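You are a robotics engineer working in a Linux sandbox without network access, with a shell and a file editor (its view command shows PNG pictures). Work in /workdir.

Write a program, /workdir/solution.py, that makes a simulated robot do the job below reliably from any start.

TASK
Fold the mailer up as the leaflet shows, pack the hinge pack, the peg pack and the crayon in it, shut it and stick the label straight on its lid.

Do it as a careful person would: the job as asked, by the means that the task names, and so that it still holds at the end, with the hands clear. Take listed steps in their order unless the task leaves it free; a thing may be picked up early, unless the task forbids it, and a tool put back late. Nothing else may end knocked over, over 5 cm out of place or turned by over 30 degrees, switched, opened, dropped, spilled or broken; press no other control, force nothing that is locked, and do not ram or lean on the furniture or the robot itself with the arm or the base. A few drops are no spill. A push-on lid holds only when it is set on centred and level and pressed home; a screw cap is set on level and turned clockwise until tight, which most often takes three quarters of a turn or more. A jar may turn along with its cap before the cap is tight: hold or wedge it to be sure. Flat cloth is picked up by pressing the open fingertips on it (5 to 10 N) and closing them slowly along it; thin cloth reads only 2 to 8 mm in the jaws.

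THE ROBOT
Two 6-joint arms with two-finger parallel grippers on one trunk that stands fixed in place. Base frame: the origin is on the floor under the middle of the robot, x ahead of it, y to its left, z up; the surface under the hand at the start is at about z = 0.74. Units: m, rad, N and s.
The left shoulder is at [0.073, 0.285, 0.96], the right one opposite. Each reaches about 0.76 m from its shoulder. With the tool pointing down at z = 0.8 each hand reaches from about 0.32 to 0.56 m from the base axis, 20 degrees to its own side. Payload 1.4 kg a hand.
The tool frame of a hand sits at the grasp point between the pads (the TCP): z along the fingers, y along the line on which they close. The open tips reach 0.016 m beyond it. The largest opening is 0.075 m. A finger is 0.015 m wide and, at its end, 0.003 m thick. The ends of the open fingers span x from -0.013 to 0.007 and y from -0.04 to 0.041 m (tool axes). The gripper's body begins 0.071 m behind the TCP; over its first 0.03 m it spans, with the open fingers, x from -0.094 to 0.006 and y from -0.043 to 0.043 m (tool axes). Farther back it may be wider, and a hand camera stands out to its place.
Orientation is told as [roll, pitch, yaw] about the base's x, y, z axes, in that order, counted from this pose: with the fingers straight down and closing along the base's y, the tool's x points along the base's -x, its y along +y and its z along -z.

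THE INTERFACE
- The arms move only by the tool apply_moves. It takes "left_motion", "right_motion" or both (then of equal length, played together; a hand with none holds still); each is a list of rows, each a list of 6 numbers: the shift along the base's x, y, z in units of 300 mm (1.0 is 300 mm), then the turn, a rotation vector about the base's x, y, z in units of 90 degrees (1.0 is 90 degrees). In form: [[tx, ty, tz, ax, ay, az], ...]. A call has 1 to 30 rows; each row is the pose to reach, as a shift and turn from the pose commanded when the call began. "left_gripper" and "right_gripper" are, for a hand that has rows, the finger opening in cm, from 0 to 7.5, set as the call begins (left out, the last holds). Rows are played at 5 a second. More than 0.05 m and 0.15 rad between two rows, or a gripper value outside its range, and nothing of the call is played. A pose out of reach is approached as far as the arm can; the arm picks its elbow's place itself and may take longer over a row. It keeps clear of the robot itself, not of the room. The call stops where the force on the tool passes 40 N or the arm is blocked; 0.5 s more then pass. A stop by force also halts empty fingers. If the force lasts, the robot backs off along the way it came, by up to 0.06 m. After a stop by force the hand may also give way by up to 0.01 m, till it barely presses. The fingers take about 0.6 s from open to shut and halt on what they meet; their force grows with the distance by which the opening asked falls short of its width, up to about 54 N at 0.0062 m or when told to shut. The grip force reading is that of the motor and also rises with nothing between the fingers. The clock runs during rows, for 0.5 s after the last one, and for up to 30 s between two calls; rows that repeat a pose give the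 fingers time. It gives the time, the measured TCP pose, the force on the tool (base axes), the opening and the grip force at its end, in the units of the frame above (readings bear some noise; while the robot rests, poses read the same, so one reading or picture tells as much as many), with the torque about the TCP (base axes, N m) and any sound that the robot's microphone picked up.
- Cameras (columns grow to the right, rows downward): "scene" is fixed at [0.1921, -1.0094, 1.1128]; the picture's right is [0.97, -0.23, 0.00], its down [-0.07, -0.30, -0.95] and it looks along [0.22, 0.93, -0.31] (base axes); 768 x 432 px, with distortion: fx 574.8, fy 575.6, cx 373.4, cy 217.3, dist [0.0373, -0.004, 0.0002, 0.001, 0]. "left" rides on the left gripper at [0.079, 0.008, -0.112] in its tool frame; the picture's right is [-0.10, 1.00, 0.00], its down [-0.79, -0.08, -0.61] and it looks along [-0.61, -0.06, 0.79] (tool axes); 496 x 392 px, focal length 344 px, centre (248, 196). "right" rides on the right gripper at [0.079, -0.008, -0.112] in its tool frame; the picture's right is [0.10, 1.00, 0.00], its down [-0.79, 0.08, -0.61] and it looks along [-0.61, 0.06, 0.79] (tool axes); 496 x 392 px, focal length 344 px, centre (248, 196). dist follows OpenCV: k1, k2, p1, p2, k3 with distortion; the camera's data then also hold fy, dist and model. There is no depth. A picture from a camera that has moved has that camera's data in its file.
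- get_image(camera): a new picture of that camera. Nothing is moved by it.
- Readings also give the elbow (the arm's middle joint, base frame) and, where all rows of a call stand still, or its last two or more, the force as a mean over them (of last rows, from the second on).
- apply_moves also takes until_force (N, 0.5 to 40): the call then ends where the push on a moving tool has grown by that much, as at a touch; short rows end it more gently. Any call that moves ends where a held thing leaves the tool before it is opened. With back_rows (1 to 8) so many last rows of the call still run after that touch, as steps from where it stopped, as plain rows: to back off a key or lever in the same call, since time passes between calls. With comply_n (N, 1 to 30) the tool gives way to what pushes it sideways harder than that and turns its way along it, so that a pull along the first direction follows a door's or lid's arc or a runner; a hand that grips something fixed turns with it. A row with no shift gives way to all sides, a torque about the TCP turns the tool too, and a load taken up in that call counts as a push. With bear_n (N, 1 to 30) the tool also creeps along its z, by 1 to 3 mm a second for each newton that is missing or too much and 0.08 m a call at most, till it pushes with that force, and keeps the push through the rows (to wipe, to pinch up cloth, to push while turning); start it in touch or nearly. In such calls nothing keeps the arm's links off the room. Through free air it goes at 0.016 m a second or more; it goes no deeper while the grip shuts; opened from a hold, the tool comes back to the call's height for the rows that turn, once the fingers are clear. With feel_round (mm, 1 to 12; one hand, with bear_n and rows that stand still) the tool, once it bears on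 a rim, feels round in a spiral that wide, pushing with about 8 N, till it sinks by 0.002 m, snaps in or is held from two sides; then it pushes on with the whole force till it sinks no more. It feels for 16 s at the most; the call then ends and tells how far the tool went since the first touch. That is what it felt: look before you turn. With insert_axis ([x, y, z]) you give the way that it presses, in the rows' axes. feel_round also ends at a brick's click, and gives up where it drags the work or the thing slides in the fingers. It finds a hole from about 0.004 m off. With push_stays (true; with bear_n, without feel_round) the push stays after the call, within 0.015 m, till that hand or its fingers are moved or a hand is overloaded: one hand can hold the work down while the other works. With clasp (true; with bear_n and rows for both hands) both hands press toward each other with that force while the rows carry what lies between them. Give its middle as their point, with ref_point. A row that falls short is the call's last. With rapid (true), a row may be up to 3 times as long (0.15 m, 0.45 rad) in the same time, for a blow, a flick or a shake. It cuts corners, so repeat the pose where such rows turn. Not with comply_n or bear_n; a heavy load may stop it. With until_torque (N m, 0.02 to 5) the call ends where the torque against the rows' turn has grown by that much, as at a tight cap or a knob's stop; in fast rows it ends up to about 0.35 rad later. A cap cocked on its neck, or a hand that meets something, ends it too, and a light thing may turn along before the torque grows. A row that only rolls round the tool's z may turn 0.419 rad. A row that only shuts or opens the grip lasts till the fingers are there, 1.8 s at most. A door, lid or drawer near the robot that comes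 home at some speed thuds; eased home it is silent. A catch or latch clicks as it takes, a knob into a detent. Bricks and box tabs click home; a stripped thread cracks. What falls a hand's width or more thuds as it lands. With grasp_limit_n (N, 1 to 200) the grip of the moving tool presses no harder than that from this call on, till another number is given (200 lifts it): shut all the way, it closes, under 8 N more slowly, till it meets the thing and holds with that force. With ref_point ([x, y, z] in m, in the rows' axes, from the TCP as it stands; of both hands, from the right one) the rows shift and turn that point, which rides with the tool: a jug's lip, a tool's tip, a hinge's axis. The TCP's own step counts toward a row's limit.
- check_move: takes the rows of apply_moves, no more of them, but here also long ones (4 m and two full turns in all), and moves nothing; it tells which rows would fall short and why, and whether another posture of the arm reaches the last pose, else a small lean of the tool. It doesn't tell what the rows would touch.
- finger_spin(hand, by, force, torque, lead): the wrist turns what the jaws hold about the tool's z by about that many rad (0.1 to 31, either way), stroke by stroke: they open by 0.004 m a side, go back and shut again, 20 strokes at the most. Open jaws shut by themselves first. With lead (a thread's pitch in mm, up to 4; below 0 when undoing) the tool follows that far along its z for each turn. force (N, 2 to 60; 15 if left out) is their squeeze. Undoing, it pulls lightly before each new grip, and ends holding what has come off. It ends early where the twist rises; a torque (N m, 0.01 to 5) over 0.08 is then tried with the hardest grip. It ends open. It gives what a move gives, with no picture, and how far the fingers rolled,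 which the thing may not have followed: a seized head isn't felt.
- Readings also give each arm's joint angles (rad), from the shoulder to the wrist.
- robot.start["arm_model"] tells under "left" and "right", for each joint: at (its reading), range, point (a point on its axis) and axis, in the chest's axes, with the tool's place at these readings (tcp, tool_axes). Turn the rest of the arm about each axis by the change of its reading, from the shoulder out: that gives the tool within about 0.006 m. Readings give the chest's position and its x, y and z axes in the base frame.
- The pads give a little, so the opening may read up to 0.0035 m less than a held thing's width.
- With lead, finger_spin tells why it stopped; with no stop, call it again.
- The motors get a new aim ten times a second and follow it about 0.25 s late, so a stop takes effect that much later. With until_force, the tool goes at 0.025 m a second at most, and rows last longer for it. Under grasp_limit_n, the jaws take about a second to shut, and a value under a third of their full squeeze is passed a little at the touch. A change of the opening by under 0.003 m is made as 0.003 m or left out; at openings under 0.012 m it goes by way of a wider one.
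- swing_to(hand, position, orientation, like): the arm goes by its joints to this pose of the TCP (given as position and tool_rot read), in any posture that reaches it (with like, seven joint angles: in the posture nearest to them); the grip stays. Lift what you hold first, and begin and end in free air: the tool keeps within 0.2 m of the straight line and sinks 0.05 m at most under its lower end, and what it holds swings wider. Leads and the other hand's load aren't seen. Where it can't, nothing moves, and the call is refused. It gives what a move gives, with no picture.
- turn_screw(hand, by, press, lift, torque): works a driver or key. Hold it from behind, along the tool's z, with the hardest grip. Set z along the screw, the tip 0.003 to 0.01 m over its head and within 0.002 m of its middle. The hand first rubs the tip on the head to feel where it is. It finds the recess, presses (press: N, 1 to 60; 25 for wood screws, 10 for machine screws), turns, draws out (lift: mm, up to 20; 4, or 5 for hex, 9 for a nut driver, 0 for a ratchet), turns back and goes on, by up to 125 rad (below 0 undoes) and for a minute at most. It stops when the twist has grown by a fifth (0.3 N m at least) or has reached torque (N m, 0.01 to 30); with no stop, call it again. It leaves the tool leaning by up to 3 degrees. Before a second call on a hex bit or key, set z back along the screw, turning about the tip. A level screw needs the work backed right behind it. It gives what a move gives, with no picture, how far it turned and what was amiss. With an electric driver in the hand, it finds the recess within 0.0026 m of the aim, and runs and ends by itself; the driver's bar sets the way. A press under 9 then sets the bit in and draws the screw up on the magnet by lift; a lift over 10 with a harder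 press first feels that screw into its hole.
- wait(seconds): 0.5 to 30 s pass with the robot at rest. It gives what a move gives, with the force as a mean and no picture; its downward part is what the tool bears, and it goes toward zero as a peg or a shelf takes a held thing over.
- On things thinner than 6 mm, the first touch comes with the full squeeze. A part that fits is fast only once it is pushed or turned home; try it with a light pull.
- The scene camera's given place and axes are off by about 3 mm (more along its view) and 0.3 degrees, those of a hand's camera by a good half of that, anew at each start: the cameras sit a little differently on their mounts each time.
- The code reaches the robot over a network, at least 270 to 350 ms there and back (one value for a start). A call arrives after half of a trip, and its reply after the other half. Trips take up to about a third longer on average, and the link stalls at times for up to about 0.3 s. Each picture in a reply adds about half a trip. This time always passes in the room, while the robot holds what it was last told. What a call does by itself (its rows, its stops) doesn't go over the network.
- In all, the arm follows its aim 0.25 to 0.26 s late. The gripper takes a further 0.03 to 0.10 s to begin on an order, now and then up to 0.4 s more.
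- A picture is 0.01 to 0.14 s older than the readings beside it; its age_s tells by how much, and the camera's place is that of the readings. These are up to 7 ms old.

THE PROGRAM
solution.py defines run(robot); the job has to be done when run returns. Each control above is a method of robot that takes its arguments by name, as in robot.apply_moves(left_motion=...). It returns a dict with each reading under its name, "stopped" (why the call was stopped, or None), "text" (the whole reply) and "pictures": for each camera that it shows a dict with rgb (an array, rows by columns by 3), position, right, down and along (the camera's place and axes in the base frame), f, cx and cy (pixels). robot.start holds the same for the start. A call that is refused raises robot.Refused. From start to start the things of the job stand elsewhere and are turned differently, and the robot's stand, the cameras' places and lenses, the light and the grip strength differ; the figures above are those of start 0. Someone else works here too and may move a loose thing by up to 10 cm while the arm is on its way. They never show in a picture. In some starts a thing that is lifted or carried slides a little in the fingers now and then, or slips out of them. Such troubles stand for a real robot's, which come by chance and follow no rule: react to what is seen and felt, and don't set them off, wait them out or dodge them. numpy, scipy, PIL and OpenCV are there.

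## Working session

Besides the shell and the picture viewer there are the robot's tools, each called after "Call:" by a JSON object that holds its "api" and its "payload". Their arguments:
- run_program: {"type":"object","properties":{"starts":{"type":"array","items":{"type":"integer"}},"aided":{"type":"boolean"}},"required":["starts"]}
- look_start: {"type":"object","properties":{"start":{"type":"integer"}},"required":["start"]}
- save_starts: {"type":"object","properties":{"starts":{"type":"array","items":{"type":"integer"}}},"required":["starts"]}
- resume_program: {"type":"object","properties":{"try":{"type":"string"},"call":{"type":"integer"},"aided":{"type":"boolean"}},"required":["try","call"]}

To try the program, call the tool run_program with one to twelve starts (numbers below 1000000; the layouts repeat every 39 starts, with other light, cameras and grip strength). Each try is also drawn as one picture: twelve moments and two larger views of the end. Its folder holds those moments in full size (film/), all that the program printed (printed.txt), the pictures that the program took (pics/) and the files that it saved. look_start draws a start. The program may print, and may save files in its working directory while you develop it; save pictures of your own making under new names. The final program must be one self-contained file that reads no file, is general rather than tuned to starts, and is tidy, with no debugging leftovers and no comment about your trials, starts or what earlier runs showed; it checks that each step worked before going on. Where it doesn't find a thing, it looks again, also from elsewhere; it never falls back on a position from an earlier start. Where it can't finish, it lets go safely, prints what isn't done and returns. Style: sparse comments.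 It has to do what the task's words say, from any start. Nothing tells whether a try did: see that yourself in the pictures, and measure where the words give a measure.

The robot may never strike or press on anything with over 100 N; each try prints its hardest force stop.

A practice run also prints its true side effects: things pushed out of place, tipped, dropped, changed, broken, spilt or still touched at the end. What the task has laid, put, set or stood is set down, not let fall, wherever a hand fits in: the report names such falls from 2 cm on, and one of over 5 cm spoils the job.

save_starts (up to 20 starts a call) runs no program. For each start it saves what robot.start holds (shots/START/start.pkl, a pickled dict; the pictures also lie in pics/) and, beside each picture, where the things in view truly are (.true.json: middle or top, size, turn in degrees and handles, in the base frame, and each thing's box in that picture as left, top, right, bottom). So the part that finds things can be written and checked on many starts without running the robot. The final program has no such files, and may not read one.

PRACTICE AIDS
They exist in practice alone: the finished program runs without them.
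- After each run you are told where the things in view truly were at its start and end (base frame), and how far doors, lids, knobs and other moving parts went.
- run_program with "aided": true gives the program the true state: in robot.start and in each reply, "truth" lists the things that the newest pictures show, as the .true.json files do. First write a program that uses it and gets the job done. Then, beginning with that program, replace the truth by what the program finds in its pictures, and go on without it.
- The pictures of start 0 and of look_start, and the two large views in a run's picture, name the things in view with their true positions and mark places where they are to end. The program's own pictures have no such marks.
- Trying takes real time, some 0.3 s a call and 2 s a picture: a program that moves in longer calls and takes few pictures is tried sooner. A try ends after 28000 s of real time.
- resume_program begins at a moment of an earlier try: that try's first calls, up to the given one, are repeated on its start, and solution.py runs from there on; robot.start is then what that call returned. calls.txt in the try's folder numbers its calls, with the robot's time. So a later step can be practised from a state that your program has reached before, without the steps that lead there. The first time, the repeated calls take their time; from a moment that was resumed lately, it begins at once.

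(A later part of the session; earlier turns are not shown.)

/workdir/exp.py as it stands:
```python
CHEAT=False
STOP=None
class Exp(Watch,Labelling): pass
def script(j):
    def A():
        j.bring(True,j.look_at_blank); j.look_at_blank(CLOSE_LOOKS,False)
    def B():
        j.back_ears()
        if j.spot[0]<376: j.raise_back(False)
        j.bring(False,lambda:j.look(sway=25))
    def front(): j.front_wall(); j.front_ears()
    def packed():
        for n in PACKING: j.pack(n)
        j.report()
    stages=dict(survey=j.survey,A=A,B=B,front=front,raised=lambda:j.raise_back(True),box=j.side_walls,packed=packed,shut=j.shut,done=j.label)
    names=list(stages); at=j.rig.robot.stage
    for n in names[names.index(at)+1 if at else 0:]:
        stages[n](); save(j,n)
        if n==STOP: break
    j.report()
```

```bash
cd /workdir; cat src/i_label.py src/l_main.py; cat dev.py
```

```text
LID_TOP, LID_MIDDLE, BITE = 59.5, -1., 12
FREE_LENGTH = LABEL[0] - BITE + 2.5


class Labelling(Shutting):
    """A way to hold the label is (the pads' lean from upright, the hand's turn between them, the camera's side)."""

    @staticmethod
    def pinching(tip, out, way, gap=0):
        """The pose with the tips at `tip`, for a hand that comes from the side `out`."""
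        lean, swing, camera = way
        across, up = np.cross(EZ, out), out * sin(lean) + EZ * cos(lean)
        normal, axis = np.cross(up, across), up * cos(swing) + across * sin(swing)
        R = tool_axes(axis, camera * np.cross(axis, normal))
        return tip + normal * gap - R @ TIP, R

    def peeling(self, way):
        """Poses before the label's free end, at it, and pulled away from the feeder."""
        R, t = placed(self.blocks['label'][0])
        out = -R @ EX
        end = t + FEEDER[2] * EZ + out * LABEL[0] / 2
        return [self.pinching(end + out * u + EZ * z, out, way) for u, z in ((35, 50), (16, 2), (-BITE, 0), (35, 82))]

    def laying(self, spot, way, slope, rise=0, gap=0):
        """The pose in which the label, at this slope, has its far end in place on the lid."""
        R, t = placed(spot)
        tip = vec(0, LID_MIDDLE + LABEL[0] / 2 - FREE_LENGTH * cos(slope), LID_TOP + FREE_LENGTH * sin(slope) + rise)
        return self.pinching(t + R @ tip, -R @ EY, way, gap)

    def label_ways(self, spot):
        """(ease, way to peel, way to lay) with the box at this spot."""
        def easiest(leans, hold, poses):
            return max([(min(self.ease(1, poses((a, *hold)), 20, ['label', 'box']), 7) - abs(a - 55) / 20, (a, *hold)) for a in leans])

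        found = []
        for hold in [(swing, camera) for swing in (0, -15, 15, -30, 30, 45) for camera in (-1, 1)]:
            take = easiest((55, 65, 45, 36, 28), hold, self.peeling)
            put = easiest((55, 45), hold, lambda way: [self.laying(spot, way, a) for a in (7, 97 - way[0])])
            found.append((min(take[0], put[0]) - abs(hold[0]) / 100, take[1], put[1]))
        return max(found)

    def turn_box(self, degrees):
        """Turns the shut box with a fingertip of each hand on its lid."""
        stances = [self.stance(side, (.3, -.2, 1)) for side in HAND]

        def at(S, a, z, force=None):
            a *= S.axes[:, 0] @ self.R @ EX
            return S(68 * cos(a), 68 * sin(a), z, force and (0, 3 * np.sign(a), -force))

        self.go('over', {S.hand: 0 for S in stances}, **{S.hand: self.way(side, at(S, 0, 80), 100) for side, S in zip(HAND, stances)})
        self.go('turn', step=5, rest=2, **{S.hand: [at(S, 0, 62)] + [at(S, a, LID_TOP, 7) for a in np.linspace(0, degrees, 5)] for S in stances})
        self.go('off', **{S.hand: self.lift_off(S, 40) for S in stances})
        self.spot = self.spot + degrees * EZ
        self.look(sway=25)

    def sight_label(self):
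        """Looks closely at the label on its feeder. False if it is not there."""
        R, t = placed(self.blocks['label'][0])
        toward = unit((self.rig.arm['right'].points[0] - t) * vec(1, 1, 0))

        def watching(back, z, lean):
            R = tool_axes(EZ + lean * toward, toward)
            return t + toward * back + z * EZ - R @ TIP, R

        choices = [(back, z, lean) for back in (50, 80, 110) for z in (150, 175) for lean in (0, .15, .3, .5)]
        self.travel(1, watching(*self.easiest(1, choices, lambda c: [watching(*c)], 75, 5)), 'over', grip={'right': 75}, rest=2)
        found = min(find_label(self.view('right'), self.card['right'], FEEDER[2]), key=lambda s: s[0], default=[9])
        if found[0] < 2:
            self.blocks['label'] = found[1], LABEL + FEEDER * EZ
        return found[0] < 2

    def peel(self):
        """Pinches the label's free end and pulls it off the feeder. Returns the way to lay it."""
        arm = self.rig.arm['right']
        for _ in range(4):
            if not self.sight_label():
                self.find_feeder([])
                self.sight_label()
            _, way, put = self.label_ways(self.spot)
            self.rig.robot.log('   way', _, way, put)
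            before, near, pinch, away = self.peeling(way)
            R, t = placed(self.blocks['label'][0])
            self.go('near', {'right': 17 / sin(way[0])}, right=self.way(1, before, 125) + [near], grasp_limit_n=200, rest=2)
            seen = fit_label(self.view('right'), self.card['right'], (t + FEEDER[2] * EZ, R))
            if seen is None:
                self.go('back', right=before)
                continue
            shift = seen[0] - t - FEEDER[2] * EZ - (seen[1] - R) @ EX * LABEL[0] / 2
            self.rig.robot.log('   shift', shift)
            if abs(shift).max() > 5:
                self.go('near', right=(near[0] + shift, near[1]), step=10, rest=1)
            self.go('in', right=(pinch[0] + shift + arm.aim[0] - arm.p, pinch[1]), step=10, rest=1)
            self.go('pinch', {'right': 0}, rest=2)
            self.go('pull', right=(away[0] + shift, away[1]), step=6, rest=1)
            if not any(fit_label(self.view(camera), self.card[camera], seen) for camera in ('right', 'scene')):
                return put
        raise Trouble('the label could not be peeled off its feeder')

    def watch_lid(self):
        """Has the left hand's camera look down on the lid. Returns the stance in which that hand then presses."""
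        def watching(camera, pitch):
            return self.stance(-1, (.7, pitch, 1), camera)(*vec(-12, 10, 108) + 108 * unit((.7, pitch, 1)))

        def pressing(camera):
            return self.stance(-1, (.3, -.1, 1), camera)

        choices = [((-1, -back, 0), pitch) for back in (.4, .7, 1.1, 1.6) for pitch in (.1, 0, -.15)]
        choice = self.easiest(-1, choices, lambda c: [watching(*c), pressing(c[0])(0, 28, 110)], 0, 5)
        self.go('watch', {'left': 0}, left=self.way(-1, watching(*choice), 150), rest=2)
        view = self.view('left')
        view.mask_robot(self.card['left'])
        before = self.spot
        self.spot = self.wireframe.place([view], self.spot, self.angles, 7)
        self.rig.robot.log('   WATCH', self.spot - before)
        return pressing(choice[0])

    def aim_label(self, way):
        """Brings the label over the lid and sees how it hangs in the fingers. Returns what lays it true."""
        arm, slope = self.rig.arm['right'], 97 - way[0]
        far = self.t + self.R @ vec(0, LID_MIDDLE + LABEL[0] / 2, LID_TOP)
        axes = self.R @ turn(EZ, 90) @ turn(EY, slope)
        p0, R0 = self.laying(self.spot, way, slope)
        planned = end = R0.T @ (far - p0)
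        twist, lag = np.eye(3), np.zeros(3)

        def at(a, rise=0, gap=0):
            p, R = self.laying(self.spot, way, a, rise, gap)
            return p + R @ (planned - twist @ end) + lag + self.R @ EY * (slope - a) / 25, R @ twist

        self.go('carry', right=self.way(1, at(slope, 15), 140), rest=2)
        for _ in range(4):
            seen = fit_label(self.view('left'), self.card['left'], (far + 15 * EZ - axes @ EX * LABEL[0] / 2, axes))
            if seen is None:
                break
            tip = seen[0] + seen[1] @ EX * LABEL[0] / 2
            self.rig.robot.log('   AIM', self.R.T @ (tip - far), np.degrees(logm(axes.T @ seen[1])))
            if np.linalg.norm((tip - far)[:2]) < 1.5 and abs(seen[1][:, 1] @ self.R @ EY) < sin(1.2) and tip[2] - far[2] < 16:
                break
            end, lag = arm.R.T @ (tip - arm.p), (arm.aim[0] - arm.p) * vec(1, 1, 0)
            twist = expm(np.cross(arm.R.T @ seen[1][:, 1], R0.T @ axes[:, 1]))
            self.go('aim', right=at(slope, 12), step=6, rest=2)
        return at

    def lay(self, way):
        """Rolls the label down on the lid from its far end, and has the left hand hold it while the right lets go."""
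        S, at = self.watch_lid(), self.aim_label(way)
        self.go('arc', right=[at(97 - way[0], -1)] + [at(a) for a in np.linspace(97 - way[0], 7, 6)[1:]], step=3.5, rest=1)
        self.run(S, [S(0, 28, 110), S(0, 28, 75), S(0, 28, 62), S(0, 28, 59, -4 * EZ)], 'press', step=15, rest=1)
        p, R = at(7, gap=5)
        self.go('open', {'right': 10}, right=(p, R), rest=2)
        self.go('away', right=[(p + self.R @ step, R) for step in ((0, -30, 4), (0, -45, 40))], step=6)
        self.go('off', left=self.lift_off(S, 50), right=(p + self.R @ vec(120, -45, 60), R))

    def smooth(self):
        """Presses the label on, from its far end to its near one."""
        S = self.stance(-1, (0, -.25, 1))
        self.aside(1)
        self.run(S, self.way(-1, S(0, 40, 85), 100), 'over', grip=34)
        for y in (40, 21, 2, -17, -36):
            self.run(S, [S(0, y, 70), S(0, y, 61), S(0, y, 59, -7 * EZ), S(0, y, 59, -7 * EZ), S(0, y, 61), S(0, y, 72)], 'dab', step=12)

    def label(self):
        for _ in range(3):
            turned = next((a for a in (0, 10, 20, 30) if self.label_ways(self.spot + a * EZ)[0] > 4), 0)
            if not turned:
                break
            self.turn_box(turned + 3)
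        self.lay(self.peel())
        self.smooth()
        self.look()
        found = agreed([s for view in self.views for s in find_label(view, self.card[view.camera], LID_TOP) if s[0] < 3])
        if found is None:
            raise Trouble('the label is not seen on the lid')
        (x, y, _), yaw = self.R.T @ (placed(found[1])[1] - self.t), wrap(found[1][2] - self.spot[2] - 90)
        print(f'The label lies {np.hypot(x, y):.0f} mm from the middle of the lid, turned by {abs(yaw):.0f} degrees.')
        if np.hypot(x, y) > 15 or abs(yaw) > 8:
            raise Trouble('the label is not straight on the lid')


def withdraw(job):
    """Sets down what is carried, lets go of the mailer and takes both hands up and away."""
    if job.load:
        job.set_down(*job.load)
    for hand, arm in job.rig.arm.items():
        p, R = arm.p, arm.R
        job.go('', {hand: min(75, arm.width + 16)}, grasp_limit_n=200, step=20, **{hand: [(p, R)] * 3 + [(p - 50 * R[:, 2], R)]})
    job.go('', **{hand: job.way(side, job.aloft(side, 290, 330, 170), 120) for side, hand in HAND.items()})


def run(robot):
    job = Labelling(robot)
    steps = [('fold the mailer', job.fold_up)] + [(f'pack the {name}', partial(job.pack, name)) for name in PACKING] + [
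        ('shut the mailer', job.shut), ('stick the label on', job.label)]
    try:
        job.survey()
        while steps:
            steps[0][1]()
            del steps[0]
        print('The mailer is folded, packed, shut and labelled.')
    except (Trouble, robot.Refused) as trouble:
        print(f'Stopped, as {trouble}. Not done: {", ".join(name for name, _ in steps)}.')
        withdraw(job)
# development hooks: exec'd after the src parts
import os, pickle, time, glob
np.set_printoptions(precision=1, suppress=True, linewidth=220)
SHORT = {'front wall':'front','back wall':'back','lid':'lid','tuck flap':'tuck','outer wall':'outer','wall top':'top','inner wall':'inner','lid wing':'wing','front ear':'front ear','back ear':'back ear'}
def tname(n):
    w = n.split()[1:]
    if w[0] in HANDS: return (SHORT[' '.join(w[1:])], -1 if w[0]=='left' else 1)
    return SHORT[' '.join(w)]
def abbr(k): return k[0].upper() if isinstance(k,str) else ''.join(w[0] for w in k[0].split())+'LR'[k[1]>0]
class Spy:
    """wraps the robot: logs, keeps truth"""
    def __init__(s, robot, n=0):
        s.r=robot; s.start=robot.start; s.Refused=robot.Refused; s.n=n; s.T={}; s.seen=[]; s.tag=''; s.job=None; s.stage=None
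        s.f=open('log.txt','a'); s.rec=open('rec.pkl','ab'); s.note(robot.start); s.t0=time.time()
    def log(s,*a): print(*a,file=s.f,flush=True)
    def note(s,r):
        t=r.get('truth') or []
        if isinstance(t,dict): t=t['things']
        s.seen=[x['name'] for x in t]
        for x in t: s.T[x['name']]=x
    def angles(s): return {tname(n):x['now'] for n,x in s.T.items() if n.startswith('mailer') and 'now' in x}
    def box(s):
        m=s.T['mailer']; return turn(EZ,m['yaw']),vec(m['centre'][0]*1e3,m['centre'][1]*1e3,740)
    def state(s):
        if 'mailer' not in s.T: return ''
        m=s.T['mailer']
        if s.angles().get('lid',0)>85: return ''
        return ('' if 'mailer' in s.seen else '?')+f"M{m['centre'][0]*1e3:.0f},{m['centre'][1]*1e3:.0f},{m['yaw']:.0f}"+(f"t{m['tilt']}" if m.get('tilt') else '')+' '+' '.join(abbr(tname(n))+('' if n in s.seen else '?')+f"={x['now']:.0f}" for n,x in s.T.items() if n.startswith('mailer') and 'now' in x and abs(x['now'])>1.9 and not('ear' in n and 83<x['now']<93) and not(s.angles().get(('outer',-1),0)>88 and s.angles().get(('top',-1),0)>80 and re.search('outer|top|inner',n)))
    def __getattr__(s,name):
        f=getattr(s.r,name)
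        def call(**k):
            r=f(**k); s.n+=1; s.note(r); j=s.job
            d=dict(n=s.n,name=name,tag=s.tag,T=dict(s.T),seen=s.seen,r={x:y for x,y in r.items() if x not in('pictures','text','truth')})
            if j is not None: d['aim']={h:a.aim for h,a in j.rig.arm.items()}; d['box']=(j.R,j.t)
            if name=='get_image':
                pickle.dump(dict(d,pic=r['pictures'][k['camera']],last={x:y for x,y in j.rig.reply.items() if x not in('pictures','text','truth')}),open(f"p{s.n:03d}_{k['camera']}.pkl",'wb'))
                s.log(s.n,'img',k['camera'],s.state())
            else:
                out=[]
                for h in HANDS:
                    if h+'_motion' not in k or j is None: continue
                    R=Rotation.from_euler('xyz',r[h+'_tool_rot']).as_matrix()@TOOL_DOWN; p=np.array(r[h+'_position'])*1e3
                    p,R=j.rig.arm[h].true((p,R),np.array(r[h+'_joint angles'])[JOINTS]); a=j.rig.arm[h].aim; I=lambda v:','.join(f'{x:.0f}' for x in v)
                    out.append(f"{h[0].upper()}({I(j.R.T@(p+R@TIP-j.t))}) d({I(j.R.T@(p+R@TIP-a[0]-a[1]@TIP))}) F({I(j.R.T@r[h+'_force'])}) g{r[h+'_gripper_width']*1e3:.0f}")
                extra=[f'{x}: {r[x]}'[:160] for x in r if x not in KNOWN and not x.startswith('stopped') and 'allow' not in x and 'mean' not in x]
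                st=re.sub(r'stopped in row (\d+) \((.)\w+ hand\): (the )?',r'STOP\1\2 ',r['stopped'] or '')[:48]
                if name!='swing_to': s.log(s.n,s.tag,f"t{r['t']:.0f}",*out,st,*[e.replace(' hand out of reach, approached as far as the arm can',' OUT OF REACH')[:30] for e in extra],s.state())
                pickle.dump(d,s.rec); s.rec.flush()
            s.tag=''
            return r
        return call
KNOWN={'stopped','stops so far','text','t','chest position','chest axes','pictures','truth','arm_model'}|{h+'_'+x for h in HANDS for x in('position','tool_rot','force','wrist_torque','gripper_width','grasp_force','joint angles','elbow')}
def save(job,name):
    spy=job.rig.robot; rig=job.rig
    d={k:v for k,v in job.__dict__.items() if k not in('rig','blank','wireframe','calibration','views')}; d['errors_']=job.calibration.errors
    pickle.dump(dict(job=d,arms={h:a.__dict__ for h,a in rig.arm.items()},n=spy.n,T=spy.T,start={k:v for k,v in spy.start.items() if k in('arm_model','chest position')}),open(f'ck_{name}.pkl','wb'))
    spy.log(f'== {name} at call {spy.n}, real {time.time()-spy.t0:.0f}s')
def which(robot):
    if robot.start['t']<1: return ()
    q=np.r_[robot.start['left_joint angles'],robot.start['right_joint angles']][[0,1,3,4,5,6,7,8,10,11,12,13]]; found=[]
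    for f in sorted(glob.glob('/workdir/runs/*/ck_*.pkl'))[::-1][:400]:
        c=pickle.load(open(f,'rb'))
        if 'q' in c['arms']['left']: found.append((abs(np.r_[c['arms']['left']['q'],c['arms']['right']['q']]-q).max(),f.split('/')[-2],f.split('ck_')[1][:-4]))
    print(min(found)); return min(found)[1:]
def begin(robot,cls,run=None,name=None,n=None):
    if run is None:
        spy=Spy(robot); job=cls(spy); spy.job=job; return job
    c=pickle.load(open(f'/workdir/runs/{run}/ck_{name}.pkl','rb'))
    spy=Spy(robot,c['n']); spy.stage=name; spy.log('resumed',run,name); spy.start=dict(robot.start,**c['start']); spy.T=dict(c['T'],**spy.T)
    job=cls(spy); spy.job=job; job.__dict__.update(c['job']); job.calibration.errors=job.errors_; job.calibration.adopt(job.errors_)
    for h,a in job.rig.arm.items():
        a.__dict__.update(c['arms'][h])
        if 'sent' not in c['arms'][h]: a.sent=a.aim
    if n: spy.n=n; job.rig.read(robot.start); [job.rig.halt(h) for h in HANDS]
    return job
def known_errors(j,start):
    for h,e in pickle.load(open(f'/workdir/v/errors_{start}.pkl','rb')).items():
        a=j.rig.arm[h]; a.offset,a.sag,a.stand,a.mount=e; a.aim=a.true(a.sent,a.q)
    j.rig.read(j.rig.reply)

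# ---- hand geometry, for the dry run and the viewer
FINGER=np.array([(7,16),(-3,16),(-13,3),(-40,-24),(-60,-40),(-90,-55),(-94,-71),(6,-71)],float)
def thick(z): return np.interp(z,[-71,-65,-5,16],[27,27,6,3])
def boxpts(x0,x1,y0,y1,z0,z1): return np.array([(x,y,z) for x in(x0,x1) for y in(y0,y1) for z in(z0,z1)],float)
def hand_parts(w):
    parts={}
    for sg in(-1,1):
        for nm,idx in (('tip',[0,1,2,-1]),('fin',None)):
            F=np.array([(7,16),(-3,16),(-13,3),(-21,-5),(7,-5)],float) if nm=='tip' else np.array([(7,-5),(-21,-5),(-40,-24),(-60,-40),(-60,-71),(6,-71)],float)
            parts[nm+'-+'[sg>0]]=np.array([(x,sg*min(w/2+t,43),z) for x,z in F for t in(0,thick(z))])
    parts['body']=boxpts(-94,6,-43,43,-101,-60)
    parts['motor']=boxpts(-72,-15,-29,29,-190,-90); parts['wrist']=boxpts(-125,-60,-29,29,-200,-140)
    parts['boom']=boxpts(-15,80,-6,6,-128,-116); parts['cam']=boxpts(74,104,-20,20,-136,-106)
    return parts
def hull_dist(A,B):
    from scipy.optimize import nnls
    M=(A[:,None]-B[None]).reshape(-1,3); W=1e4
    x,_=nnls(np.vstack([M.T,np.full(len(M),W)]),np.r_[0,0,0,W],maxiter=2000); return np.linalg.norm(M.T@x)
def panel_pts(angles,R,t):
    return {k:(np.c_[np.array(PANELS[k][3],float),np.full(len(PANELS[k][3]),1.5)]@Q.T+u)@R.T+t for k,(Q,u) in fold(angles).items()}
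def world_parts(p,R,w): return {k:v@R.T+p for k,v in hand_parts(w).items()}
def near(A,B,lim):
    ca,cb=A.mean(0),B.mean(0)
    if np.linalg.norm(ca-cb)>np.linalg.norm(A-ca,axis=1).max()+np.linalg.norm(B-cb,axis=1).max()+lim: return 99
    return hull_dist(A,B)
PLATFORM=boxpts(-200,163,-450,450,770,858)
def clearance(hands,angles,R,t,lim=8):
    H={h:world_parts(*x) for h,x in hands.items()}; P=panel_pts(angles,R,t); out={}
    for h in H:
        for k,A in H[h].items():
            if A[:,2].min()-740<lim and k[:3] not in('tip',): out[f'{h[0]}.{k}/table']=A[:,2].min()-740
            d=near(A,PLATFORM,20)
            if d<20: out[f'{h[0]}.{k}/platform']=d
            for n,B in P.items():
                if k[:3] in('tip','fin') and B[:,2].max()<745: continue
                d=near(A,B,lim)-1.5
                if d<lim: out[f'{h[0]}.{k}/{abbr(n)}']=d
    if len(H)==2:
        for k,A in H['left'].items():
            for k2,B in H['right'].items():
                d=near(A,B,20)
                if d<20: out[f'l.{k}/r.{k2}']=d
    return out
def draw(hands,angles,R,t,views=((0,0),(90,0),(0,90)),size=300,scale=.55,title=''):
    from scipy.spatial import ConvexHull
    faces=[(v,(110,160,205) if isinstance(k,str) else (130,190,225)) for k,v in panel_pts(angles,R,t).items()]
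    for h,x in hands.items():
        for k,A in world_parts(*x).items():
            c=ConvexHull(A,qhull_options='QJ')
            for sx,e in zip(c.simplices,c.equations): faces.append((A[sx],tuple(int(v*(.65+.35*abs(e[:3]@unit([.3,.5,.8])))) for v in((220,110,110) if h=='left' else (110,190,110)))))
    ims=[]
    for az,el in views:
        Q=R@turn(EZ,az); fwd=Q@vec(0,cos(el),-sin(el)); right=Q@EX; up=np.cross(right,fwd)
        im=np.full((size,size,3),255,np.uint8); c0=t+R@vec(0,20,0 if el>60 else 110)
        for v,col in sorted(faces,key=lambda f:-(f[0]@fwd).mean()+(1e4*-1 if f[0][:,2].max()<744 and el>0 else 0)):
            uv=np.round((np.c_[(v-c0)@right,-(v-c0)@up]*scale+size/2)*8).astype(np.int32)
            cv2.fillPoly(im,[uv],col,cv2.LINE_AA,3)
            if len(v)>3: cv2.polylines(im,[uv],True,(0,0,90),1,cv2.LINE_AA,3)
        ims.append(im)
    im=np.hstack(ims); cv2.putText(im,title,(3,12),0,.45,(0,0,0),1); return im
class Fake:
    class Refused(Exception): pass
    def __init__(s,start,c=(345,0,-90)):
        S=pickle.load(open(f'/workdir/shots/{start}/start.pkl','rb')); s.start=S; s.t=0
        s.arm={h:Arm(S['arm_model'][h],vec(0,0,960)) for h in HANDS}
        s.pose={h:(np.array(S[h+'_position'])*1e3,Rotation.from_euler('xyz',S[h+'_tool_rot']).as_matrix()@TOOL_DOWN) for h in HANDS}
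        s.w={h:75. for h in HANDS}; s.R=turn(EZ,c[2]); s.c=vec(c[0],c[1],740); s.angles={}; s.tag=''; s.ims=[]; s.n=0; s.check=True; s.Tt={}
    def log(s,*a):
        if 'level' not in a[0]: print(*a)
    def box(s): return s.R,s.c
    def state(s): return ""
    def hands(s): return {h:(*s.pose[h],s.w[h]) for h in HANDS}
    def reply(s):
        r=dict(s.start,t=s.t); del r['arm_model']
        for h in HANDS:
            p,R=s.pose[h]; r[h+'_position']=p/1e3; r[h+'_tool_rot']=Rotation.from_matrix(R@TOOL_DOWN).as_euler('xyz'); r[h+'_gripper_width']=s.w[h]/1e3; r[h+'_force']=[0,0,28]
        return r
    def apply_moves(s,**k):
        p0=dict(s.pose); worst={}; marg={}; s.n+=1
        for h in HANDS: s.w[h]=k.get(h+'_gripper',s.w[h]/10)*10
        N=len(k.get('left_motion') or k['right_motion'])
        for i in range(N):
            for h in HANDS:
                if h+'_motion' not in k: continue
                row=np.array(k[h+'_motion'][i]); s.pose[h]=(p0[h][0]+row[:3]*300,expm(row[3:]*np.pi/2)@p0[h][1])
                marg[h]=min(marg.get(h,9),s.arm[h].inverse(*s.pose[h])[1])
            if s.check:
                for x,d in clearance(s.hands(),s.angles,s.R,s.c).items(): worst[x]=min(worst.get(x,99),d)
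        s.t+=N*.2+.85
        print(s.n,s.tag,f't{s.t:.0f}',' '.join(f'{h[0]}:{np.degrees(m):.0f}' for h,m in marg.items()),' '.join(f'{x}={d:.0f}' for x,d in worst.items())); s.tag=''
        return s.reply()
    def wait(s,seconds): s.t+=seconds; return s.reply()
    def get_image(s,camera): return dict(pictures={camera:None})
    def snap(s,title='',**k): s.ims.append(draw(s.hands(),s.angles,s.R,s.c,title=title,**k))
def sheet(ims,out,cols=2):
    ims=list(ims)
    while len(ims)%cols: ims.append(np.full_like(ims[0],255))
    cv2.imwrite(out,np.vstack([np.hstack(ims[i:i+cols]) for i in range(0,len(ims),cols)]))

class Watch:
    """dev mixin: compares what the program believes with the truth; CHEAT lets the truth win"""
    def off(s): return getattr(s,'offset',np.zeros(3))
    def true_spot(s):
        m=s.rig.robot.T['mailer']; return vec(m['centre'][0]*1e3,m['centre'][1]*1e3,m['yaw'])+s.off()
    def aided(s): return 'mailer' in s.rig.robot.T
    def find_blank(s,views,moved=True):
        ok=super().find_blank(views,moved)
        if s.aided(): s.offset=s.off()+wrap(s.spot-s.true_spot()); s.rig.robot.log('   BLANK',s.spot,'offset',s.offset)
        return ok
    def sight(s,name,views,within=None):
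        ok=super().sight(name,views,within)
        if within and not ok: s.rig.robot.log('   UNSEEN',name)
        pass; T=s.rig.robot.T.get(name)
        if ok and T:
            e=s.blocks[name][0]-s.off()*(1,1,0)-(*np.array(T['centre'][:2])*1e3,T['yaw']); e[2]=wrap(e[2],180)
            if len(views)==1 or within or abs(e).max()>6: s.rig.robot.log('   SIGHT',name,e,s.blocks[name][1])
        return ok
    def look(s,*a,**k):
        before=s.spot.copy(),dict(s.angles); r=super().look(*a,**k); spy=s.rig.robot
        if s.aided():
            e=s.spot-s.true_spot(); e[2]=wrap(e[2]); spy.log('   LOOK err',e,'moved',s.spot-before[0],f'score {s.score:.2f}','!!!'*bool(abs(e).max()>3.5))
            pickle.dump(dict(n=spy.n,views=[(v.camera,v.place,v.axes) for v in s.views],before=before,truth=(s.true_spot(),spy.angles()),card=s.card),open(f'look_{spy.n:03d}.pkl','wb'))
            if CHEAT and abs(e).max()>5: s.spot=s.spot-e
        return r
    def measure(s,name,*a,**k):
        v=super().measure(name,*a,**k); spy=s.rig.robot
        if s.aided():
            t=spy.angles().get(name,0); spy.log('   MEASURE',abbr(name),f'{v:.0f} true {t:.0f}','!!!'*bool(abs(v-t)>6))
            if CHEAT and abs(v-t)>3: v=s.angles[name]=t
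        else: spy.log('   MEASURE',abbr(name),f'{v:.0f}')
        return v
    def report(s):
        spy=s.rig.robot
        if not s.aided(): return
        R,t=spy.box(); out=[]
        for n in list(SIZES)+['label']:
            T=spy.T[n]; out.append(f"{n[:5]}({','.join(f'{v:.0f}' for v in R.T@(np.array(T['centre'])*1e3-t))}) y{wrap(T['yaw']-spy.T['mailer']['yaw'],180):.0f} t{T['tilt']}")
        spy.log('   CHECK',*out)
CHEAT=False
```

```bash
cd /workdir; cat sm lg; ls runs | tail -12; awk '/== packed/,0' runs/064_start15/log.txt | grep -v ' img ' | tail -28 | cut -c1-230; echo; awk '/== packed/,/== shut/' runs/064_start17/log.txt | grep -v ' img ' | tail -22 | cut -c1-230
```

```text
#!/bin/bash
# sm RUN: one-screen summary of each try
for d in /workdir/runs/$1*; do echo "## ${d##*/}: strokes $(grep -c stroke $d/log.txt) stops $(grep -c STOP $d/log.txt) reach $(grep -c 'OUT OF' $d/log.txt)"; grep -E '^==|MEASURE|!!!|TROUBLE|Error|clicks|CHECK' $d/log.txt | sed -E 's/== (\w+) at call ([0-9]+).*/[\1 \2]/; s/ +MEASURE //; s/ true /\//; s/ +/ /g' | tr '\n' ';' | cut -c1-${2:-700}; echo; done
#!/bin/bash
# lg run [from line] [cols]; hides the walls that are locked
for d in /workdir/runs/$1*; do echo $d; tail -n +${2:-1} $d/log.txt | sed -E 's/stopped in row [0-9]+ \([a-z]+ hand\): the held thing left the tool; the commanded pose is now the( measured one)?/LEFT/g' | if [ -z "$ALL" ]; then sed -E 's/ (t|i|o|fe|be)[LR]\??=(8[5-9]|9[0-5])//g'; else cat; fi | cut -c1-${3:-220}; done
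063_start21
063_start3
063_start5
064_start1
064_start10
064_start13
064_start14
064_start15
064_start17
064_start2
064_start3
064_start5
382 close t979 L(-67,50,109) d(-5,-1,-4) F(-1,-2,-0) g26 R(63,53,111) d(-3,10,18) F(1,1,6) g6  M404,-8,-93 F?=89 wL=131 B?=90 wR=172
383 close t980 L(-68,52,109) d(-2,-2,-1) F(-3,-1,0) g4 R(65,52,111) d(-7,3,19) F(2,1,4) g6  M400,-9,-91 F?=89 wL=172 B?=90 wR=172
384 leave t983 L(-149,51,110) d(1,-1,1) F(1,-3,-2) g34 R(65,53,111) d(-9,2,21) F(0,-2,4) g6  M401,-9,-92 F?=89 wL=92 B=90 wR=172
385 behind t985 L(-122,98,106) d(-0,-1,-3) F(-1,2,-0) g50 R(65,53,111) d(-9,5,22) F(-1,0,4) g6  M401,-8,-92 F?=89 wL=92 B=90 wR=172
386 sweep t989 L(-63,53,112) d(-1,-13,-7) F(1,-2,-0) g50 R(60,57,111) d(3,26,18) F(0,0,4) g6  M412,-4,-94 F?=89 wL=125 B?=90 wR=172
387 close t990 L(-61,53,112) d(1,2,-2) F(-0,0,1) g26 R(62,57,111) d(-4,14,18) F(-0,-1,4) g6  M410,-4,-94 F?=89 wL=142 B?=90 wR=172
388 close t992 L(-63,55,112) d(3,1,2) F(-1,-1,0) g6 R(62,55,111) d(-11,6,19) F(-1,-1,3) g6  M404,-5,-91 F?=89 wL=172 B?=90 wR=172
389 leave t994 L(-64,56,111) d(10,6,21) F(1,-1,4) g5 R(148,50,110) d(-2,-2,0) F(-1,0,0) g34  M406,-7,-90 F?=89 wL=172 B?=90 wR=104
390 look t1000 R(195,-70,167) d(0,0,-3) F(-0,-0,-1) g0  M406,-7,-89 F=90 wL=172 B=91 wR=104
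   LOOK err [ 1.   3.2 -0. ] moved [8.  0.3 1.3] score 1.65 
393 lean t1004 L(-64,19,103) d(13,16,40) F(2,-0,7) g5  M408,-7,-88t1 F=90 wL=172 B=91 wR=103 L=33
394 behind t1008 L(-63,20,102) d(9,1,19) F(0,-2,5) g5 R(42,8,187) d(0,1,-2) F(-1,3,1) g50  M409,-7,-88 F=90 wL=172 B=91 wR=103 L=34
395 sweep t1010 L(-64,23,104) d(14,-30,-12) F(0,-5,-1) g5 R(45,-12,172) d(-7,34,17) F(-0,3,6) g49  M410,-7,-88 F=90 wL=172 B=91 wR=103 L=34 T=22
396 sweep t1011 L(-64,22,105) d(5,-23,-18) F(-0,-3,-2) g5 R(44,-17,159) d(-9,28,17) F(-2,5,5) g49  M410,-6,-88 F=90 wL=172 B=91 wR=103 L=33 T=45
397 sweep t1013 L(-63,21,105) d(-5,-9,-19) F(0,-2,-1) g5 R(45,-16,145) d(-9,16,19) F(1,-1,5) g50  M410,-6,-88 F=90 wL=172 B=91 wR=103 L=33 T=66
398 sweep t1014 L(-60,19,105) d(-11,9,-14) F(-1,2,-0) g5 R(46,-7,128) d(-6,-4,12) F(-1,-1,4) g50  M410,-6,-88 F?=90 wL=172 B=91 wR=103 L=34 T=94
399 sweep t1016 L(-57,15,105) d(-14,25,-4) F(-2,3,0) g5 R(48,2,120) d(-1,-24,1) F(2,-5,2) g50  M408,-8,-87 F?=90 wL=172 B?=91 wR=103 L=34 T=113
400 close t1018 L(-62,17,104) d(4,-8,4) F(-1,-3,1) g6 R(47,-1,119) d(0,12,12) F(-0,1,4) g38  M411,-9,-84 F?=90 wL=172 B?=91 wR=103 L=34 T=116
401 lower t1020 L(-63,10,92) d(3,-5,3) F(-1,-3,2) g6 R(45,-12,100) d(-7,19,19) F(-0,-0,5) g36  M415,-5,-86 F?=90 wL=172 B?=91 wR=103 L=51 T=116
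402 leave t1023 L(-135,13,97) d(0,-2,-3) F(-0,-1,-0) g16 R(45,-28,67) d(-10,14,21) F(0,-3,6) g19  M418,-4,-86 F=90 wL=103 B?=91 wR=103 L=82 T=116
403 open t1025 R(44,-40,71) d(-6,10,10) F(-1,1,1) g44  M402,-9,-92 F=88 wL=103 B?=91 wR=103 L=78 T=98
404 open t1026 R(43,-44,72) d(-10,19,17) F(1,-0,4) g58  M395,-11,-95 F=88 wL=103 B?=91 wR=103 L=71 T=100
405 press t1030 R(44,-44,69) d(-25,44,49) F(3,-3,22) g57  M395,-11,-95 F=89 wL=103 B?=91 wR=103 L=73 T=100
406 ease t1033 R(42,-41,88) d(0,-1,-5) F(-1,1,-2) g58  M395,-11,-95 F=90 wL=103 B?=91 wR=103 L=73 T=101
407 look t1038 L(-195,-70,171) d(0,-0,1) F(1,-1,0) g0 R(194,-70,170) d(-1,-0,0) F(0,-1,0) g0  M395,-11,-95 F?=90 wL=103 B?=91 wR=103 L?=73 T?=101
   LOOK err [-0.3  1.6 -0. ] moved [-12.3  -5.6  -6. ] score 1.15 
   MEASURE L 72 true 73 
TROUBLE the lid would not stay shut

401 close t1027 L(-68,51,109) d(-2,-2,-0) F(-2,-2,-0) g5 R(66,51,109) d(-7,2,18) F(-0,-1,2) g5  M401,-1,-91 F?=89 wR=172 B?=90 wL=172
402 leave t1030 L(-68,53,108) d(7,3,19) F(-2,-1,7) g4 R(149,51,110) d(-1,-1,0) F(0,-2,1) g34  M404,-5,-89 F?=89 wR=103 B?=90 wL=172
403 look t1036 R(195,-71,167) d(-0,-1,-3) F(-0,0,-0) g0  M404,-5,-88 F=89 wR=103 B=90 wL=172
   LOOK err [-0.9  0.8  0. ] moved [ 3.  -3.4  1.9] score 1.55 
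406 lean t1040 L(-67,22,99) d(11,18,37) F(-1,-1,8) g4  M408,-7,-86 F=89 wR=103 B=91 wL=172 L=33
407 behind t1044 L(-66,23,100) d(6,3,17) F(-1,-2,3) g4 R(42,7,189) d(0,-1,-0) F(-1,1,0) g51  M409,-8,-86 F=89 wR=103 B=91 wL=172 L=34
408 sweep t1046 L(-68,27,102) d(10,-27,-15) F(-1,-3,-0) g4 R(43,-13,172) d(-8,34,17) F(1,3,4) g50  M410,-8,-86 F=89 wR=103 B=91 wL=172 L=34 T=25
409 sweep t1047 L(-67,26,103) d(1,-20,-20) F(1,-1,-3) g4 R(43,-17,159) d(-10,29,17) F(-1,5,5) g50  M410,-8,-86 F=89 wR=103 B=91 wL=172 L=34 T=46
410 sweep t1049 L(-64,24,103) d(-7,-7,-21) F(-0,1,-3) g4 R(43,-16,144) d(-10,16,18) F(1,1,5) g50  M410,-8,-86 F=89 wR=103 B=91 wL=172 L=34 T=66
411 sweep t1050 L(-62,21,103) d(-14,11,-16) F(-1,1,-0) g4 R(46,-9,128) d(-5,-5,11) F(-1,0,5) g51  M408,-10,-86 F?=89 wR=103 B=91 wL=172 L=34 T=91
412 sweep t1052 L(-59,17,102) d(-15,27,-6) F(-2,3,-1) g4 R(49,3,118) d(1,-23,-2) F(2,-5,1) g51  M407,-13,-85 F?=89 wR=103 B?=91 wL=172 L=33 T=114
413 close t1054 L(-63,19,101) d(3,-6,1) F(-1,-2,-0) g4 R(46,-2,118) d(-0,11,11) F(1,2,5) g40  M408,-13,-83 F?=89 wR=103 B?=91 wL=172 L=34 T=116
414 lower t1056 L(-63,12,91) d(3,-3,1) F(-0,-1,2) g4 R(44,-15,100) d(-8,17,19) F(-0,2,5) g37  M410,-10,-85 F=90 wR=103 B?=91 wL=172 L=51 T=116
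415 leave t1060 L(-136,13,97) d(-1,-2,-3) F(-0,-1,0) g16 R(43,-27,70) d(-11,15,24) F(-0,-2,6) g16  M419,-8,-84 F=90 wR=103 B?=91 wL=103 L=82 T=113
416 open t1061 R(42,-37,73) d(-9,14,11) F(-1,1,0) g44  M410,-10,-87 F=89 wR=103 B?=91 wL=103 L=76 T=100
417 open t1063 R(44,-49,66) d(-8,14,11) F(-1,0,2) g58  M407,-12,-89 F=89 wR=103 B?=91 wL=103 L=81 T=97
418 press t1066 R(44,-54,52) d(-24,34,32) F(-0,-1,12) g58  
419 ease t1070 R(43,-42,88) d(1,-2,-4) F(-1,-1,-1) g58  
420 look t1074 L(-195,-70,169) d(0,0,-1) F(0,-0,-0) g0 R(194,-71,170) d(-1,-1,-0) F(-0,-1,0) g0  
   LOOK err [0.1 0.1 0.8] moved [ 4.  -7.7 -0.3] score 1.73 
   MEASURE L 92 true 92 
== shut at call 423, real 2074s
```

```bash
cd /workdir; awk '/== raised/,0' runs/064_start10/log.txt | grep -v ' img ' | head -40 | cut -c1-230
```

```text
== raised at call 240, real 1228s
241 over t694 L(-112,16,11) d(19,31,29) F(-0,-1,9) g2 R(239,-11,14) d(-1,1,2) F(0,1,2) g0  M376,-11,-82t1 beL=81 B=57 feL=81 F=90
242 under t696 R(191,-17,12) d(1,-1,0) F(1,1,0) g0  M377,-11,-82 beL=81 B=57 feL=80 F?=90
243 lower t698 L(-97,15,11) d(17,25,23) F(-1,0,4) g2 R(173,-14,51) d(0,-0,-1) F(-0,1,-1) g0  M365,-18,-88 B=56 F?=90
244 up t702 R(69,-17,100) d(0,0,1) F(0,-1,0) g0  M365,-18,-88 B=56 F=89
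   FOLLOW [ -8.7  -1.2 -17.6]
245 open t704 R(88,-18,75) d(-0,1,2) F(0,1,-0) g46  M365,-18,-89 B=56 F?=89
246 over t706 R(112,-37,32) d(-6,4,5) F(-1,1,0) g46  M365,-18,-89 B?=56 F?=89 feR=76
247 down t709 R(92,-23,12) d(2,-1,0) F(1,1,1) g42  M365,-18,-89 B?=56 F=89 feR=71
248 close t712 R(87,-13,20) d(1,-1,-2) F(1,0,-2) g30  M365,-18,-89 B?=56 F=89 feR=78
249 close t713 R(90,-11,25) d(-0,1,-1) F(-1,1,0) g21  M364,-18,-89 B?=56 F=89
250 close t714 R(94,-11,26) d(-1,1,-1) F(-1,1,-2) g12  M364,-18,-89 B?=56 F?=89
251 deep t716 R(94,-11,19) d(-2,1,2) F(0,1,0) g12  M364,-18,-89 B?=56 F?=89
252 flush t718 L(-104,25,11) d(63,38,33) F(6,-2,7) g2 R(96,-11,19) d(-49,24,15) F(-5,-1,6) g2  M365,-18,-88 B?=56 F?=89
253 slide t720 R(115,-15,6) d(-41,35,21) F(-4,-0,10) g16  M364,-20,-88 B?=56 F?=89 feR=60
254 ease t722 L(-99,25,12) d(36,29,28) F(3,1,4) g2 R(100,-14,12) d(2,-2,-2) F(-0,1,-0) g15  M363,-18,-89 B?=56 F?=89 feR=72
255 off t724 R(97,-11,75) d(2,1,-3) F(1,-0,-0) g15  M362,-16,-90 B=56 F?=89 feR=72
256 shut t725 R(93,-7,76) d(0,1,2) F(-1,-1,1) g0  M361,-16,-90 B=56 F?=89 feR=72
257 land t727 R(93,-6,63) d(0,2,3) F(-1,-1,0) g0  M361,-16,-90 B=56 F?=89 feR=72
258 seat t729 R(105,-28,41) d(-3,7,4) F(-0,0,1) g0  M361,-16,-91 B?=56 F?=89 feR=51
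259 seat t731 R(117,-47,26) d(-3,7,4) F(0,0,1) g0  M361,-15,-91 B?=56 F?=89 feR=18
260 off t732 R(118,-47,43) d(1,-0,-3) F(0,0,-1) g0  M359,-14,-92 B?=56 F?=89 feR=28
   clicks 0
261 look t736 R(195,-70,169) d(0,0,-1) F(0,-1,0) g0  M359,-14,-92 B=56 F=79 feR=43
264 look t756 R(216,-49,215) d(1,1,0) F(-1,-1,-0) g0  M359,-14,-92 B=57 F=79 feR?=43
   LOOK err [-1.1 -2.1  0.6] moved [-8.8  4.6 -2.2] score 0.57 
   MEASURE oR 0 true 0 
267 over t765 L(-103,30,11) d(24,32,29) F(2,1,5) g2 R(241,-10,14) d(1,2,2) F(-1,0,0) g0  M380,-21,-79 beL=77 B=56 feL=78 F?=79 feR=43
268 under t767 R(191,-14,14) d(-0,1,2) F(-0,-0,1) g0  M380,-21,-79 beL=77 B=56 feL=78 F?=79 feR=43
269 lower t769 L(-95,29,11) d(16,24,22) F(-0,2,3) g2 R(173,-14,51) d(0,-1,-1) F(0,0,-2) g0  M371,-21,-85 B=57 feL=80 F?=79 feR=43
270 up t773 R(69,-15,102) d(0,0,1) F(1,-1,-0) g0  M371,-21,-85 B=57 feL=81 F=78 feR=43
   FOLLOW [-0.9 -3.9 -0. ]
271 open t775 R(88,-17,76) d(-1,1,2) F(1,0,0) g46  M371,-21,-85 B=57 feL=81 F=78 feR=43
272 over t778 R(93,-19,62) d(-27,20,34) F(2,-7,22) g45  M370,-21,-85 B=57 feL=80 F=80 feR=51
273 down t781 R(84,-7,22) d(-6,13,9) F(-1,1,2) g42  M369,-20,-86 B?=57 feL=80 F=89 feR=-3
274 close t783 R(86,-9,24) d(0,3,1) F(1,-1,-0) g30  M367,-20,-87 B?=57 feL=80 F=89 feR=3
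275 close t784 R(88,-9,26) d(-2,3,0) F(-1,1,0) g21  M367,-20,-87 B?=57 feL=80 F=89 feR=11
276 close t786 R(92,-9,28) d(-2,3,0) F(-0,1,-1) g13  M367,-20,-87 B?=57 feL=80 F=89 feR=18
277 deep t787 R(91,-6,23) d(-5,6,6) F(1,0,2) g13  M367,-20,-87 B?=57 feL=80 F=89 feR=17
278 flush t789 L(-107,31,11) d(58,39,32) F(6,0,9) g2 R(134,-18,11) d(-13,17,8) F(0,1,2) g0  M364,-15,-89 B?=57 feL=81 F?=89 feR=-20
```

```bash
cd /workdir; awk '/== front/,/== raised/' runs/064_start10/log.txt | cut -c1-200 | tail -22; echo; for s in 2 17 13 15 5 3 14; do awk '/== raised/,0' runs/064_start$s/log.txt | grep -v ' img ' | sed -n 2,4p | cut -c1-170; done; cat pp.py
```

```text
   choice -1 10
   choice 74.275 10
226 over t658 L(-93,71,77) d(3,1,4) F(-0,-1,-0) g32  M373,-18,-89 B=23 F=86
227 down t660 L(-95,71,35) d(1,1,4) F(0,-0,1) g32  M373,-18,-89 B=23 F=86
228 pinch t661 L(-95,70,35) d(1,0,4) F(-1,-0,1) g2  M373,-18,-89 B=23 F=86
229 raise t667 L(-96,32,34) d(11,16,26) F(-2,-5,12) g2  M373,-18,-89 B=74 F=86
230 ease t669 L(-96,58,39) d(-0,-2,4) F(-0,-3,1) g2  M373,-18,-89 B=38 F=86
231 off t671 L(-97,61,74) d(-1,-2,-2) F(-0,-2,-1) g32  M373,-18,-89 B=35 F=86
   choice -2 10
   choice 86.0 10
232 over t673 L(-95,63,79) d(1,1,3) F(2,3,1) g32  M373,-18,-89 B=35 F=86
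233 down t674 L(-94,63,37) d(1,1,4) F(1,1,1) g32  M373,-18,-89 B=35 F=86
234 pinch t676 L(-95,63,37) d(1,0,3) F(-1,-0,1) g2  M373,-18,-89 B=35 F=86
235 raise t679 L(-96,26,30) d(12,17,25) F(-2,-3,11) g2  M373,-18,-89 B=85 F=86
236 press t681 L(-98,27,29) d(32,32,42) F(-1,-7,17) g2  M373,-18,-89 B=86 F=86
237 off t683 R(12,-10,78) d(-3,-1,-1) F(0,-1,-2) g0  M375,-18,-89 B=86 F=86
238 look t687 R(194,-69,167) d(-1,1,-3) F(-0,0,-1) g0  M375,-18,-89 B=86 F=86
239 img right M375,-18,-89 B=86 F=86
240 img scene M375,-18,-89 B=86 F=86
   LOOK err [ 0.5 -1.5 -0.1] moved [ 3.   0.  -0.7] score 1.19 
   MEASURE B 86 true 86 
== raised at call 240, real 1228s

176 over t519 L(-99,32,30) d(26,48,49) F(-1,-4,13) g2 R(239,-12,13) d(-1,-0,1) F(-1,-0,2) g0  M383,0,-92t7 oL=8 F=86 B=89
177 under t521 R(201,-16,7) d(10,-1,-6) F(5,-1,0) g0  M385,6,-93t7 oL=7 F?=86 B=89
178 lower t524 L(-98,36,30) d(13,46,43) F(-5,0,11) g2 R(175,-17,47) d(3,-5,-6) F(2,-0,-0) g0  M386,7,-94 F?=86 oR=26 tR=11 iR=10 B=89
256 over t719 L(-100,30,30) d(26,46,48) F(0,-4,12) g2 R(239,-11,13) d(-1,1,1) F(1,-0,1) g0  M399,1,-90t7 F=85 B=88 oL=7
257 under t721 R(204,-15,7) d(13,0,-6) F(4,-1,1) g0  M401,6,-91t7 F?=85 B=88 oL=7
258 lower t723 L(-99,35,30) d(12,45,41) F(-5,-3,11) g2 R(176,-16,47) d(4,-3,-6) F(2,-1,0) g0  M403,8,-92 iR=10 tR=11 oR=26 F?=85 B=88
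234 over t660 L(-98,28,28) d(17,50,40) F(1,-4,14) g2 R(240,-10,13) d(0,2,1) F(-0,0,2) g0  M386,76,-91t8 oL=8 B=88 F=85
235 under t662 R(204,-16,6) d(14,-4,-8) F(5,-2,0) g0  M387,80,-91t7 oL=7 B=88 F?=85
236 lower t665 L(-96,29,29) d(8,45,36) F(-4,-3,12) g2 R(174,-15,49) d(4,-6,-8) F(1,-1,-2) g0  M387,83,-92 oR=28 tR=11 iR=10 B=88 F?=85
226 over t653 L(-98,25,30) d(20,52,45) F(-0,-3,11) g2 R(238,-11,12) d(-2,1,-0) F(-1,0,1) g0  M389,41,-94t8 oL=8 F=85 B=88
227 under t655 R(202,-18,7) d(11,-5,-7) F(4,-2,1) g0  M390,47,-94t8 oL=8 F=85 B=88
228 lower t657 L(-95,26,30) d(11,47,40) F(-3,-0,9) g2 R(176,-14,49) d(4,-4,-7) F(2,-1,-1) g0  M390,46,-94 beL=93 F?=85 oR=28 tR=11 iR=10 B=88
241 over t737 L(-99,26,31) d(15,49,38) F(0,-4,14) g2 R(239,-12,13) d(-1,0,1) F(-0,0,1) g0  M363,70,-94t8 B=86 oL=8 F=87
242 under t739 R(204,-19,6) d(14,-8,-9) F(4,-0,2) g0  M363,74,-95t8 B=87 tR=-2 oL=8 F?=87
243 lower t742 L(-97,27,31) d(7,43,34) F(-3,-3,12) g2 R(176,-14,51) d(5,-6,-6) F(2,-0,-1) g0  M364,75,-94 B=87 oR=28 tR=11 iR=10 F?=87
207 over t616 L(-99,29,30) d(29,43,45) F(-0,-4,15) g2 R(239,-10,13) d(-1,2,1) F(0,0,1) g0  M393,-5,-86t7 oL=7 F?=88 B=88
208 under t618 R(203,-13,7) d(13,3,-4) F(4,-1,0) g0  M396,0,-86t7 oL=7 F?=88 B=88
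209 lower t621 L(-97,34,30) d(16,41,39) F(-4,-2,12) g2 R(177,-16,46) d(5,-2,-6) F(1,-1,-1) g0  M398,0,-87 F?=88 oR=27 B=89 tR=11 iR=10
225 over t644 L(-99,31,28) d(15,49,40) F(0,-3,14) g2 R(240,-12,22) d(-0,0,10) F(2,-7,12) g0  M380,96,-90t8 oL=8 F?=86 B=88
226 under t645 R(221,-1,26) d(32,11,11) F(-0,0,-1) g0 STOP5r force on the tool passed its limit at 40  M392,93,-87t8 oL=8 F?=86 B=86
229  t650 L(-103,32,28) d(12,50,40) F(-1,-4,14) g2 R(209,-8,12) d(19,5,-3) F(8,-4,7) g0  M389,99,-86t7 oL=7 F?=86 iR=-2 tR=-2 oR=-3 B=88
import sys,pickle,glob,cv2,numpy as np
# p.py cols scale run:call ...
ims=[]
for a in sys.argv[3:]:
    run,ns=a.split(':')
    for n in ns.split(','):
        for f in glob.glob(f'/workdir/runs/{run}/p{int(n):03d}_*.pkl'):
            im=np.ascontiguousarray(pickle.load(open(f,'rb'))['pic']['rgb'][...,::-1])
            if im.shape[1]>600: im=np.ascontiguousarray(im[30:422,150:646])
            cv2.putText(im,a.split(':')[0][-7:]+' '+n,(3,16),0,.55,(0,255,255),2); ims.append(cv2.resize(im,None,fx=float(sys.argv[2]),fy=float(sys.argv[2]),interpolation=cv2.INTER_AREA))
c=int(sys.argv[1])
while len(ims)%c: ims.append(ims[0]*0)
cv2.imwrite('/workdir/v/m.png',np.vstack([np.hstack(ims[i:i+c]) for i in range(0,len(ims),c)]))
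```

```bash
cd /workdir; tail -12 runs/064_start3/log.txt | cut -c1-200; cat /tmp/map.py; cat v/loader.py; ls runs/064_start3/*.pkl | tail; cat /tmp/d3.py
```

```text
309 near t832 R(434,30,45) d(1,2,3) F(-0,-0,0) g45  M400,3,-90 F?=89 B?=89
310 down t833 R(433,28,7) d(1,2,3) F(0,1,0) g45  M400,3,-90 F?=89 B?=89
311 grip t837 R(433,28,6) d(1,2,2) F(-0,1,2) g0  M400,3,-90 F?=89 B?=89
312 open t839 R(430,25,88) d(-2,-1,-2) F(-0,-0,-1) g45  M400,3,-90 F?=89 B?=89
   grasp crayon 9 1 [ 426.8 -430.9  237. ] 29
   choice (0, 90) 10
313 over t842 R(439,26,94) d(1,1,4) F(0,-1,0) g75  M400,3,-90 F?=89 B?=89
314 img right M400,3,-90 F?=89 B?=89
   SIGHT crayon [-0.7  2.  -2. ] [80. 19. 19.]
   grasp crayon -5 1 [ 436.6 -360.8  233. ] 29
   grasp crayon 1 1 [ 436.6 -360.8   53. ] -15
TROUBLE the crayon could not be put aside
exec(open('/workdir/vis.py').read())
ims=[]
for a in sys.argv[1:]:
    run,name=a.split(':'); ck=pickle.load(open(f'/workdir/runs/{run}/ck_{name}.pkl','rb')); s=int(run.split('start')[1])
    class F(Fake):
        def __init__(z): Fake.__init__(z,s%39); z.start=dict(z.start,**ck['start'])
    j=Dragging(F()); j.__dict__.update(ck['job'])
    im=np.full(GROUND.shape[:2]+(3,),255,np.uint8); im[j.taken]=(90,90,90); im[j.inland<0]=(200,200,200)
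    for n,b in j.blocks.items(): im[distance(GROUND+EZ,*b)<0]=(0,0,255) if n in SIZES else (200,0,0)
    im=cv2.resize(im,None,fx=2,fy=2,interpolation=0)
    r=j.route(name=='survey')
    for sp,c in((r[0],(0,160,0)),(r[-1],(0,140,255))):
        R,t=placed(sp)
        for o in OUTLINES: cv2.polylines(im,[np.round(((np.array(o)@R[:2,:2].T+t[:2]-GROUND[0,0,:2])/CELL*2)[:,::-1]).astype(np.int32)],True,c)
    print(a,r[0],r[-1]); ims.append(im[::-1,::-1][20:340,40:520].copy())
mosaic(ims,'v/m.png',2)
import sys; sys.path.insert(0,'/workdir')
from load import load; load(globals())
exec(open('/workdir/exp.py').read())
def run(robot):
    import shutil,traceback; shutil.copytree('/workdir/src','src'); shutil.copy('/workdir/exp.py','exp.py')
    j=begin(robot,Exp,*which(robot))
    try: script(j)
    except Trouble as e: j.rig.robot.log('TROUBLE',e); print('TROUBLE',e)
    except Exception: j.rig.robot.log(traceback.format_exc()); print(traceback.format_exc()[-400:])
runs/064_start3/p289_right.pkl
runs/064_start3/p290_scene.pkl
runs/064_start3/p293_left.pkl
runs/064_start3/p301_left.pkl
runs/064_start3/p303_left.pkl
runs/064_start3/p304_right.pkl
runs/064_start3/p305_scene.pkl
runs/064_start3/p308_right.pkl
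runs/064_start3/p314_right.pkl
runs/064_start3/rec.pkl
src=open('/tmp/d2.py').read()
a=src.index("    j.back_ears();"); b=src.index("except Exception")
src=src[:a]+"""    j.card=dict(left=0,right=0,scene=0); cnt=[0]
    def fit_label(v,c,pose):
        cnt[0]+=1; return pose if cnt[0] in(1,4) else None
    j.angles.update({**{(p,s):90 for p in('outer','top','inner','front ear','back ear') for s in(-1,1)},'front':90,'back':90,'lid':90,'tuck':90,('wing',1):103,('wing',-1):103}); j.note_box()
    j.lay(j.peel()); j.smooth()
"""+src[b:]
exec(src)
```

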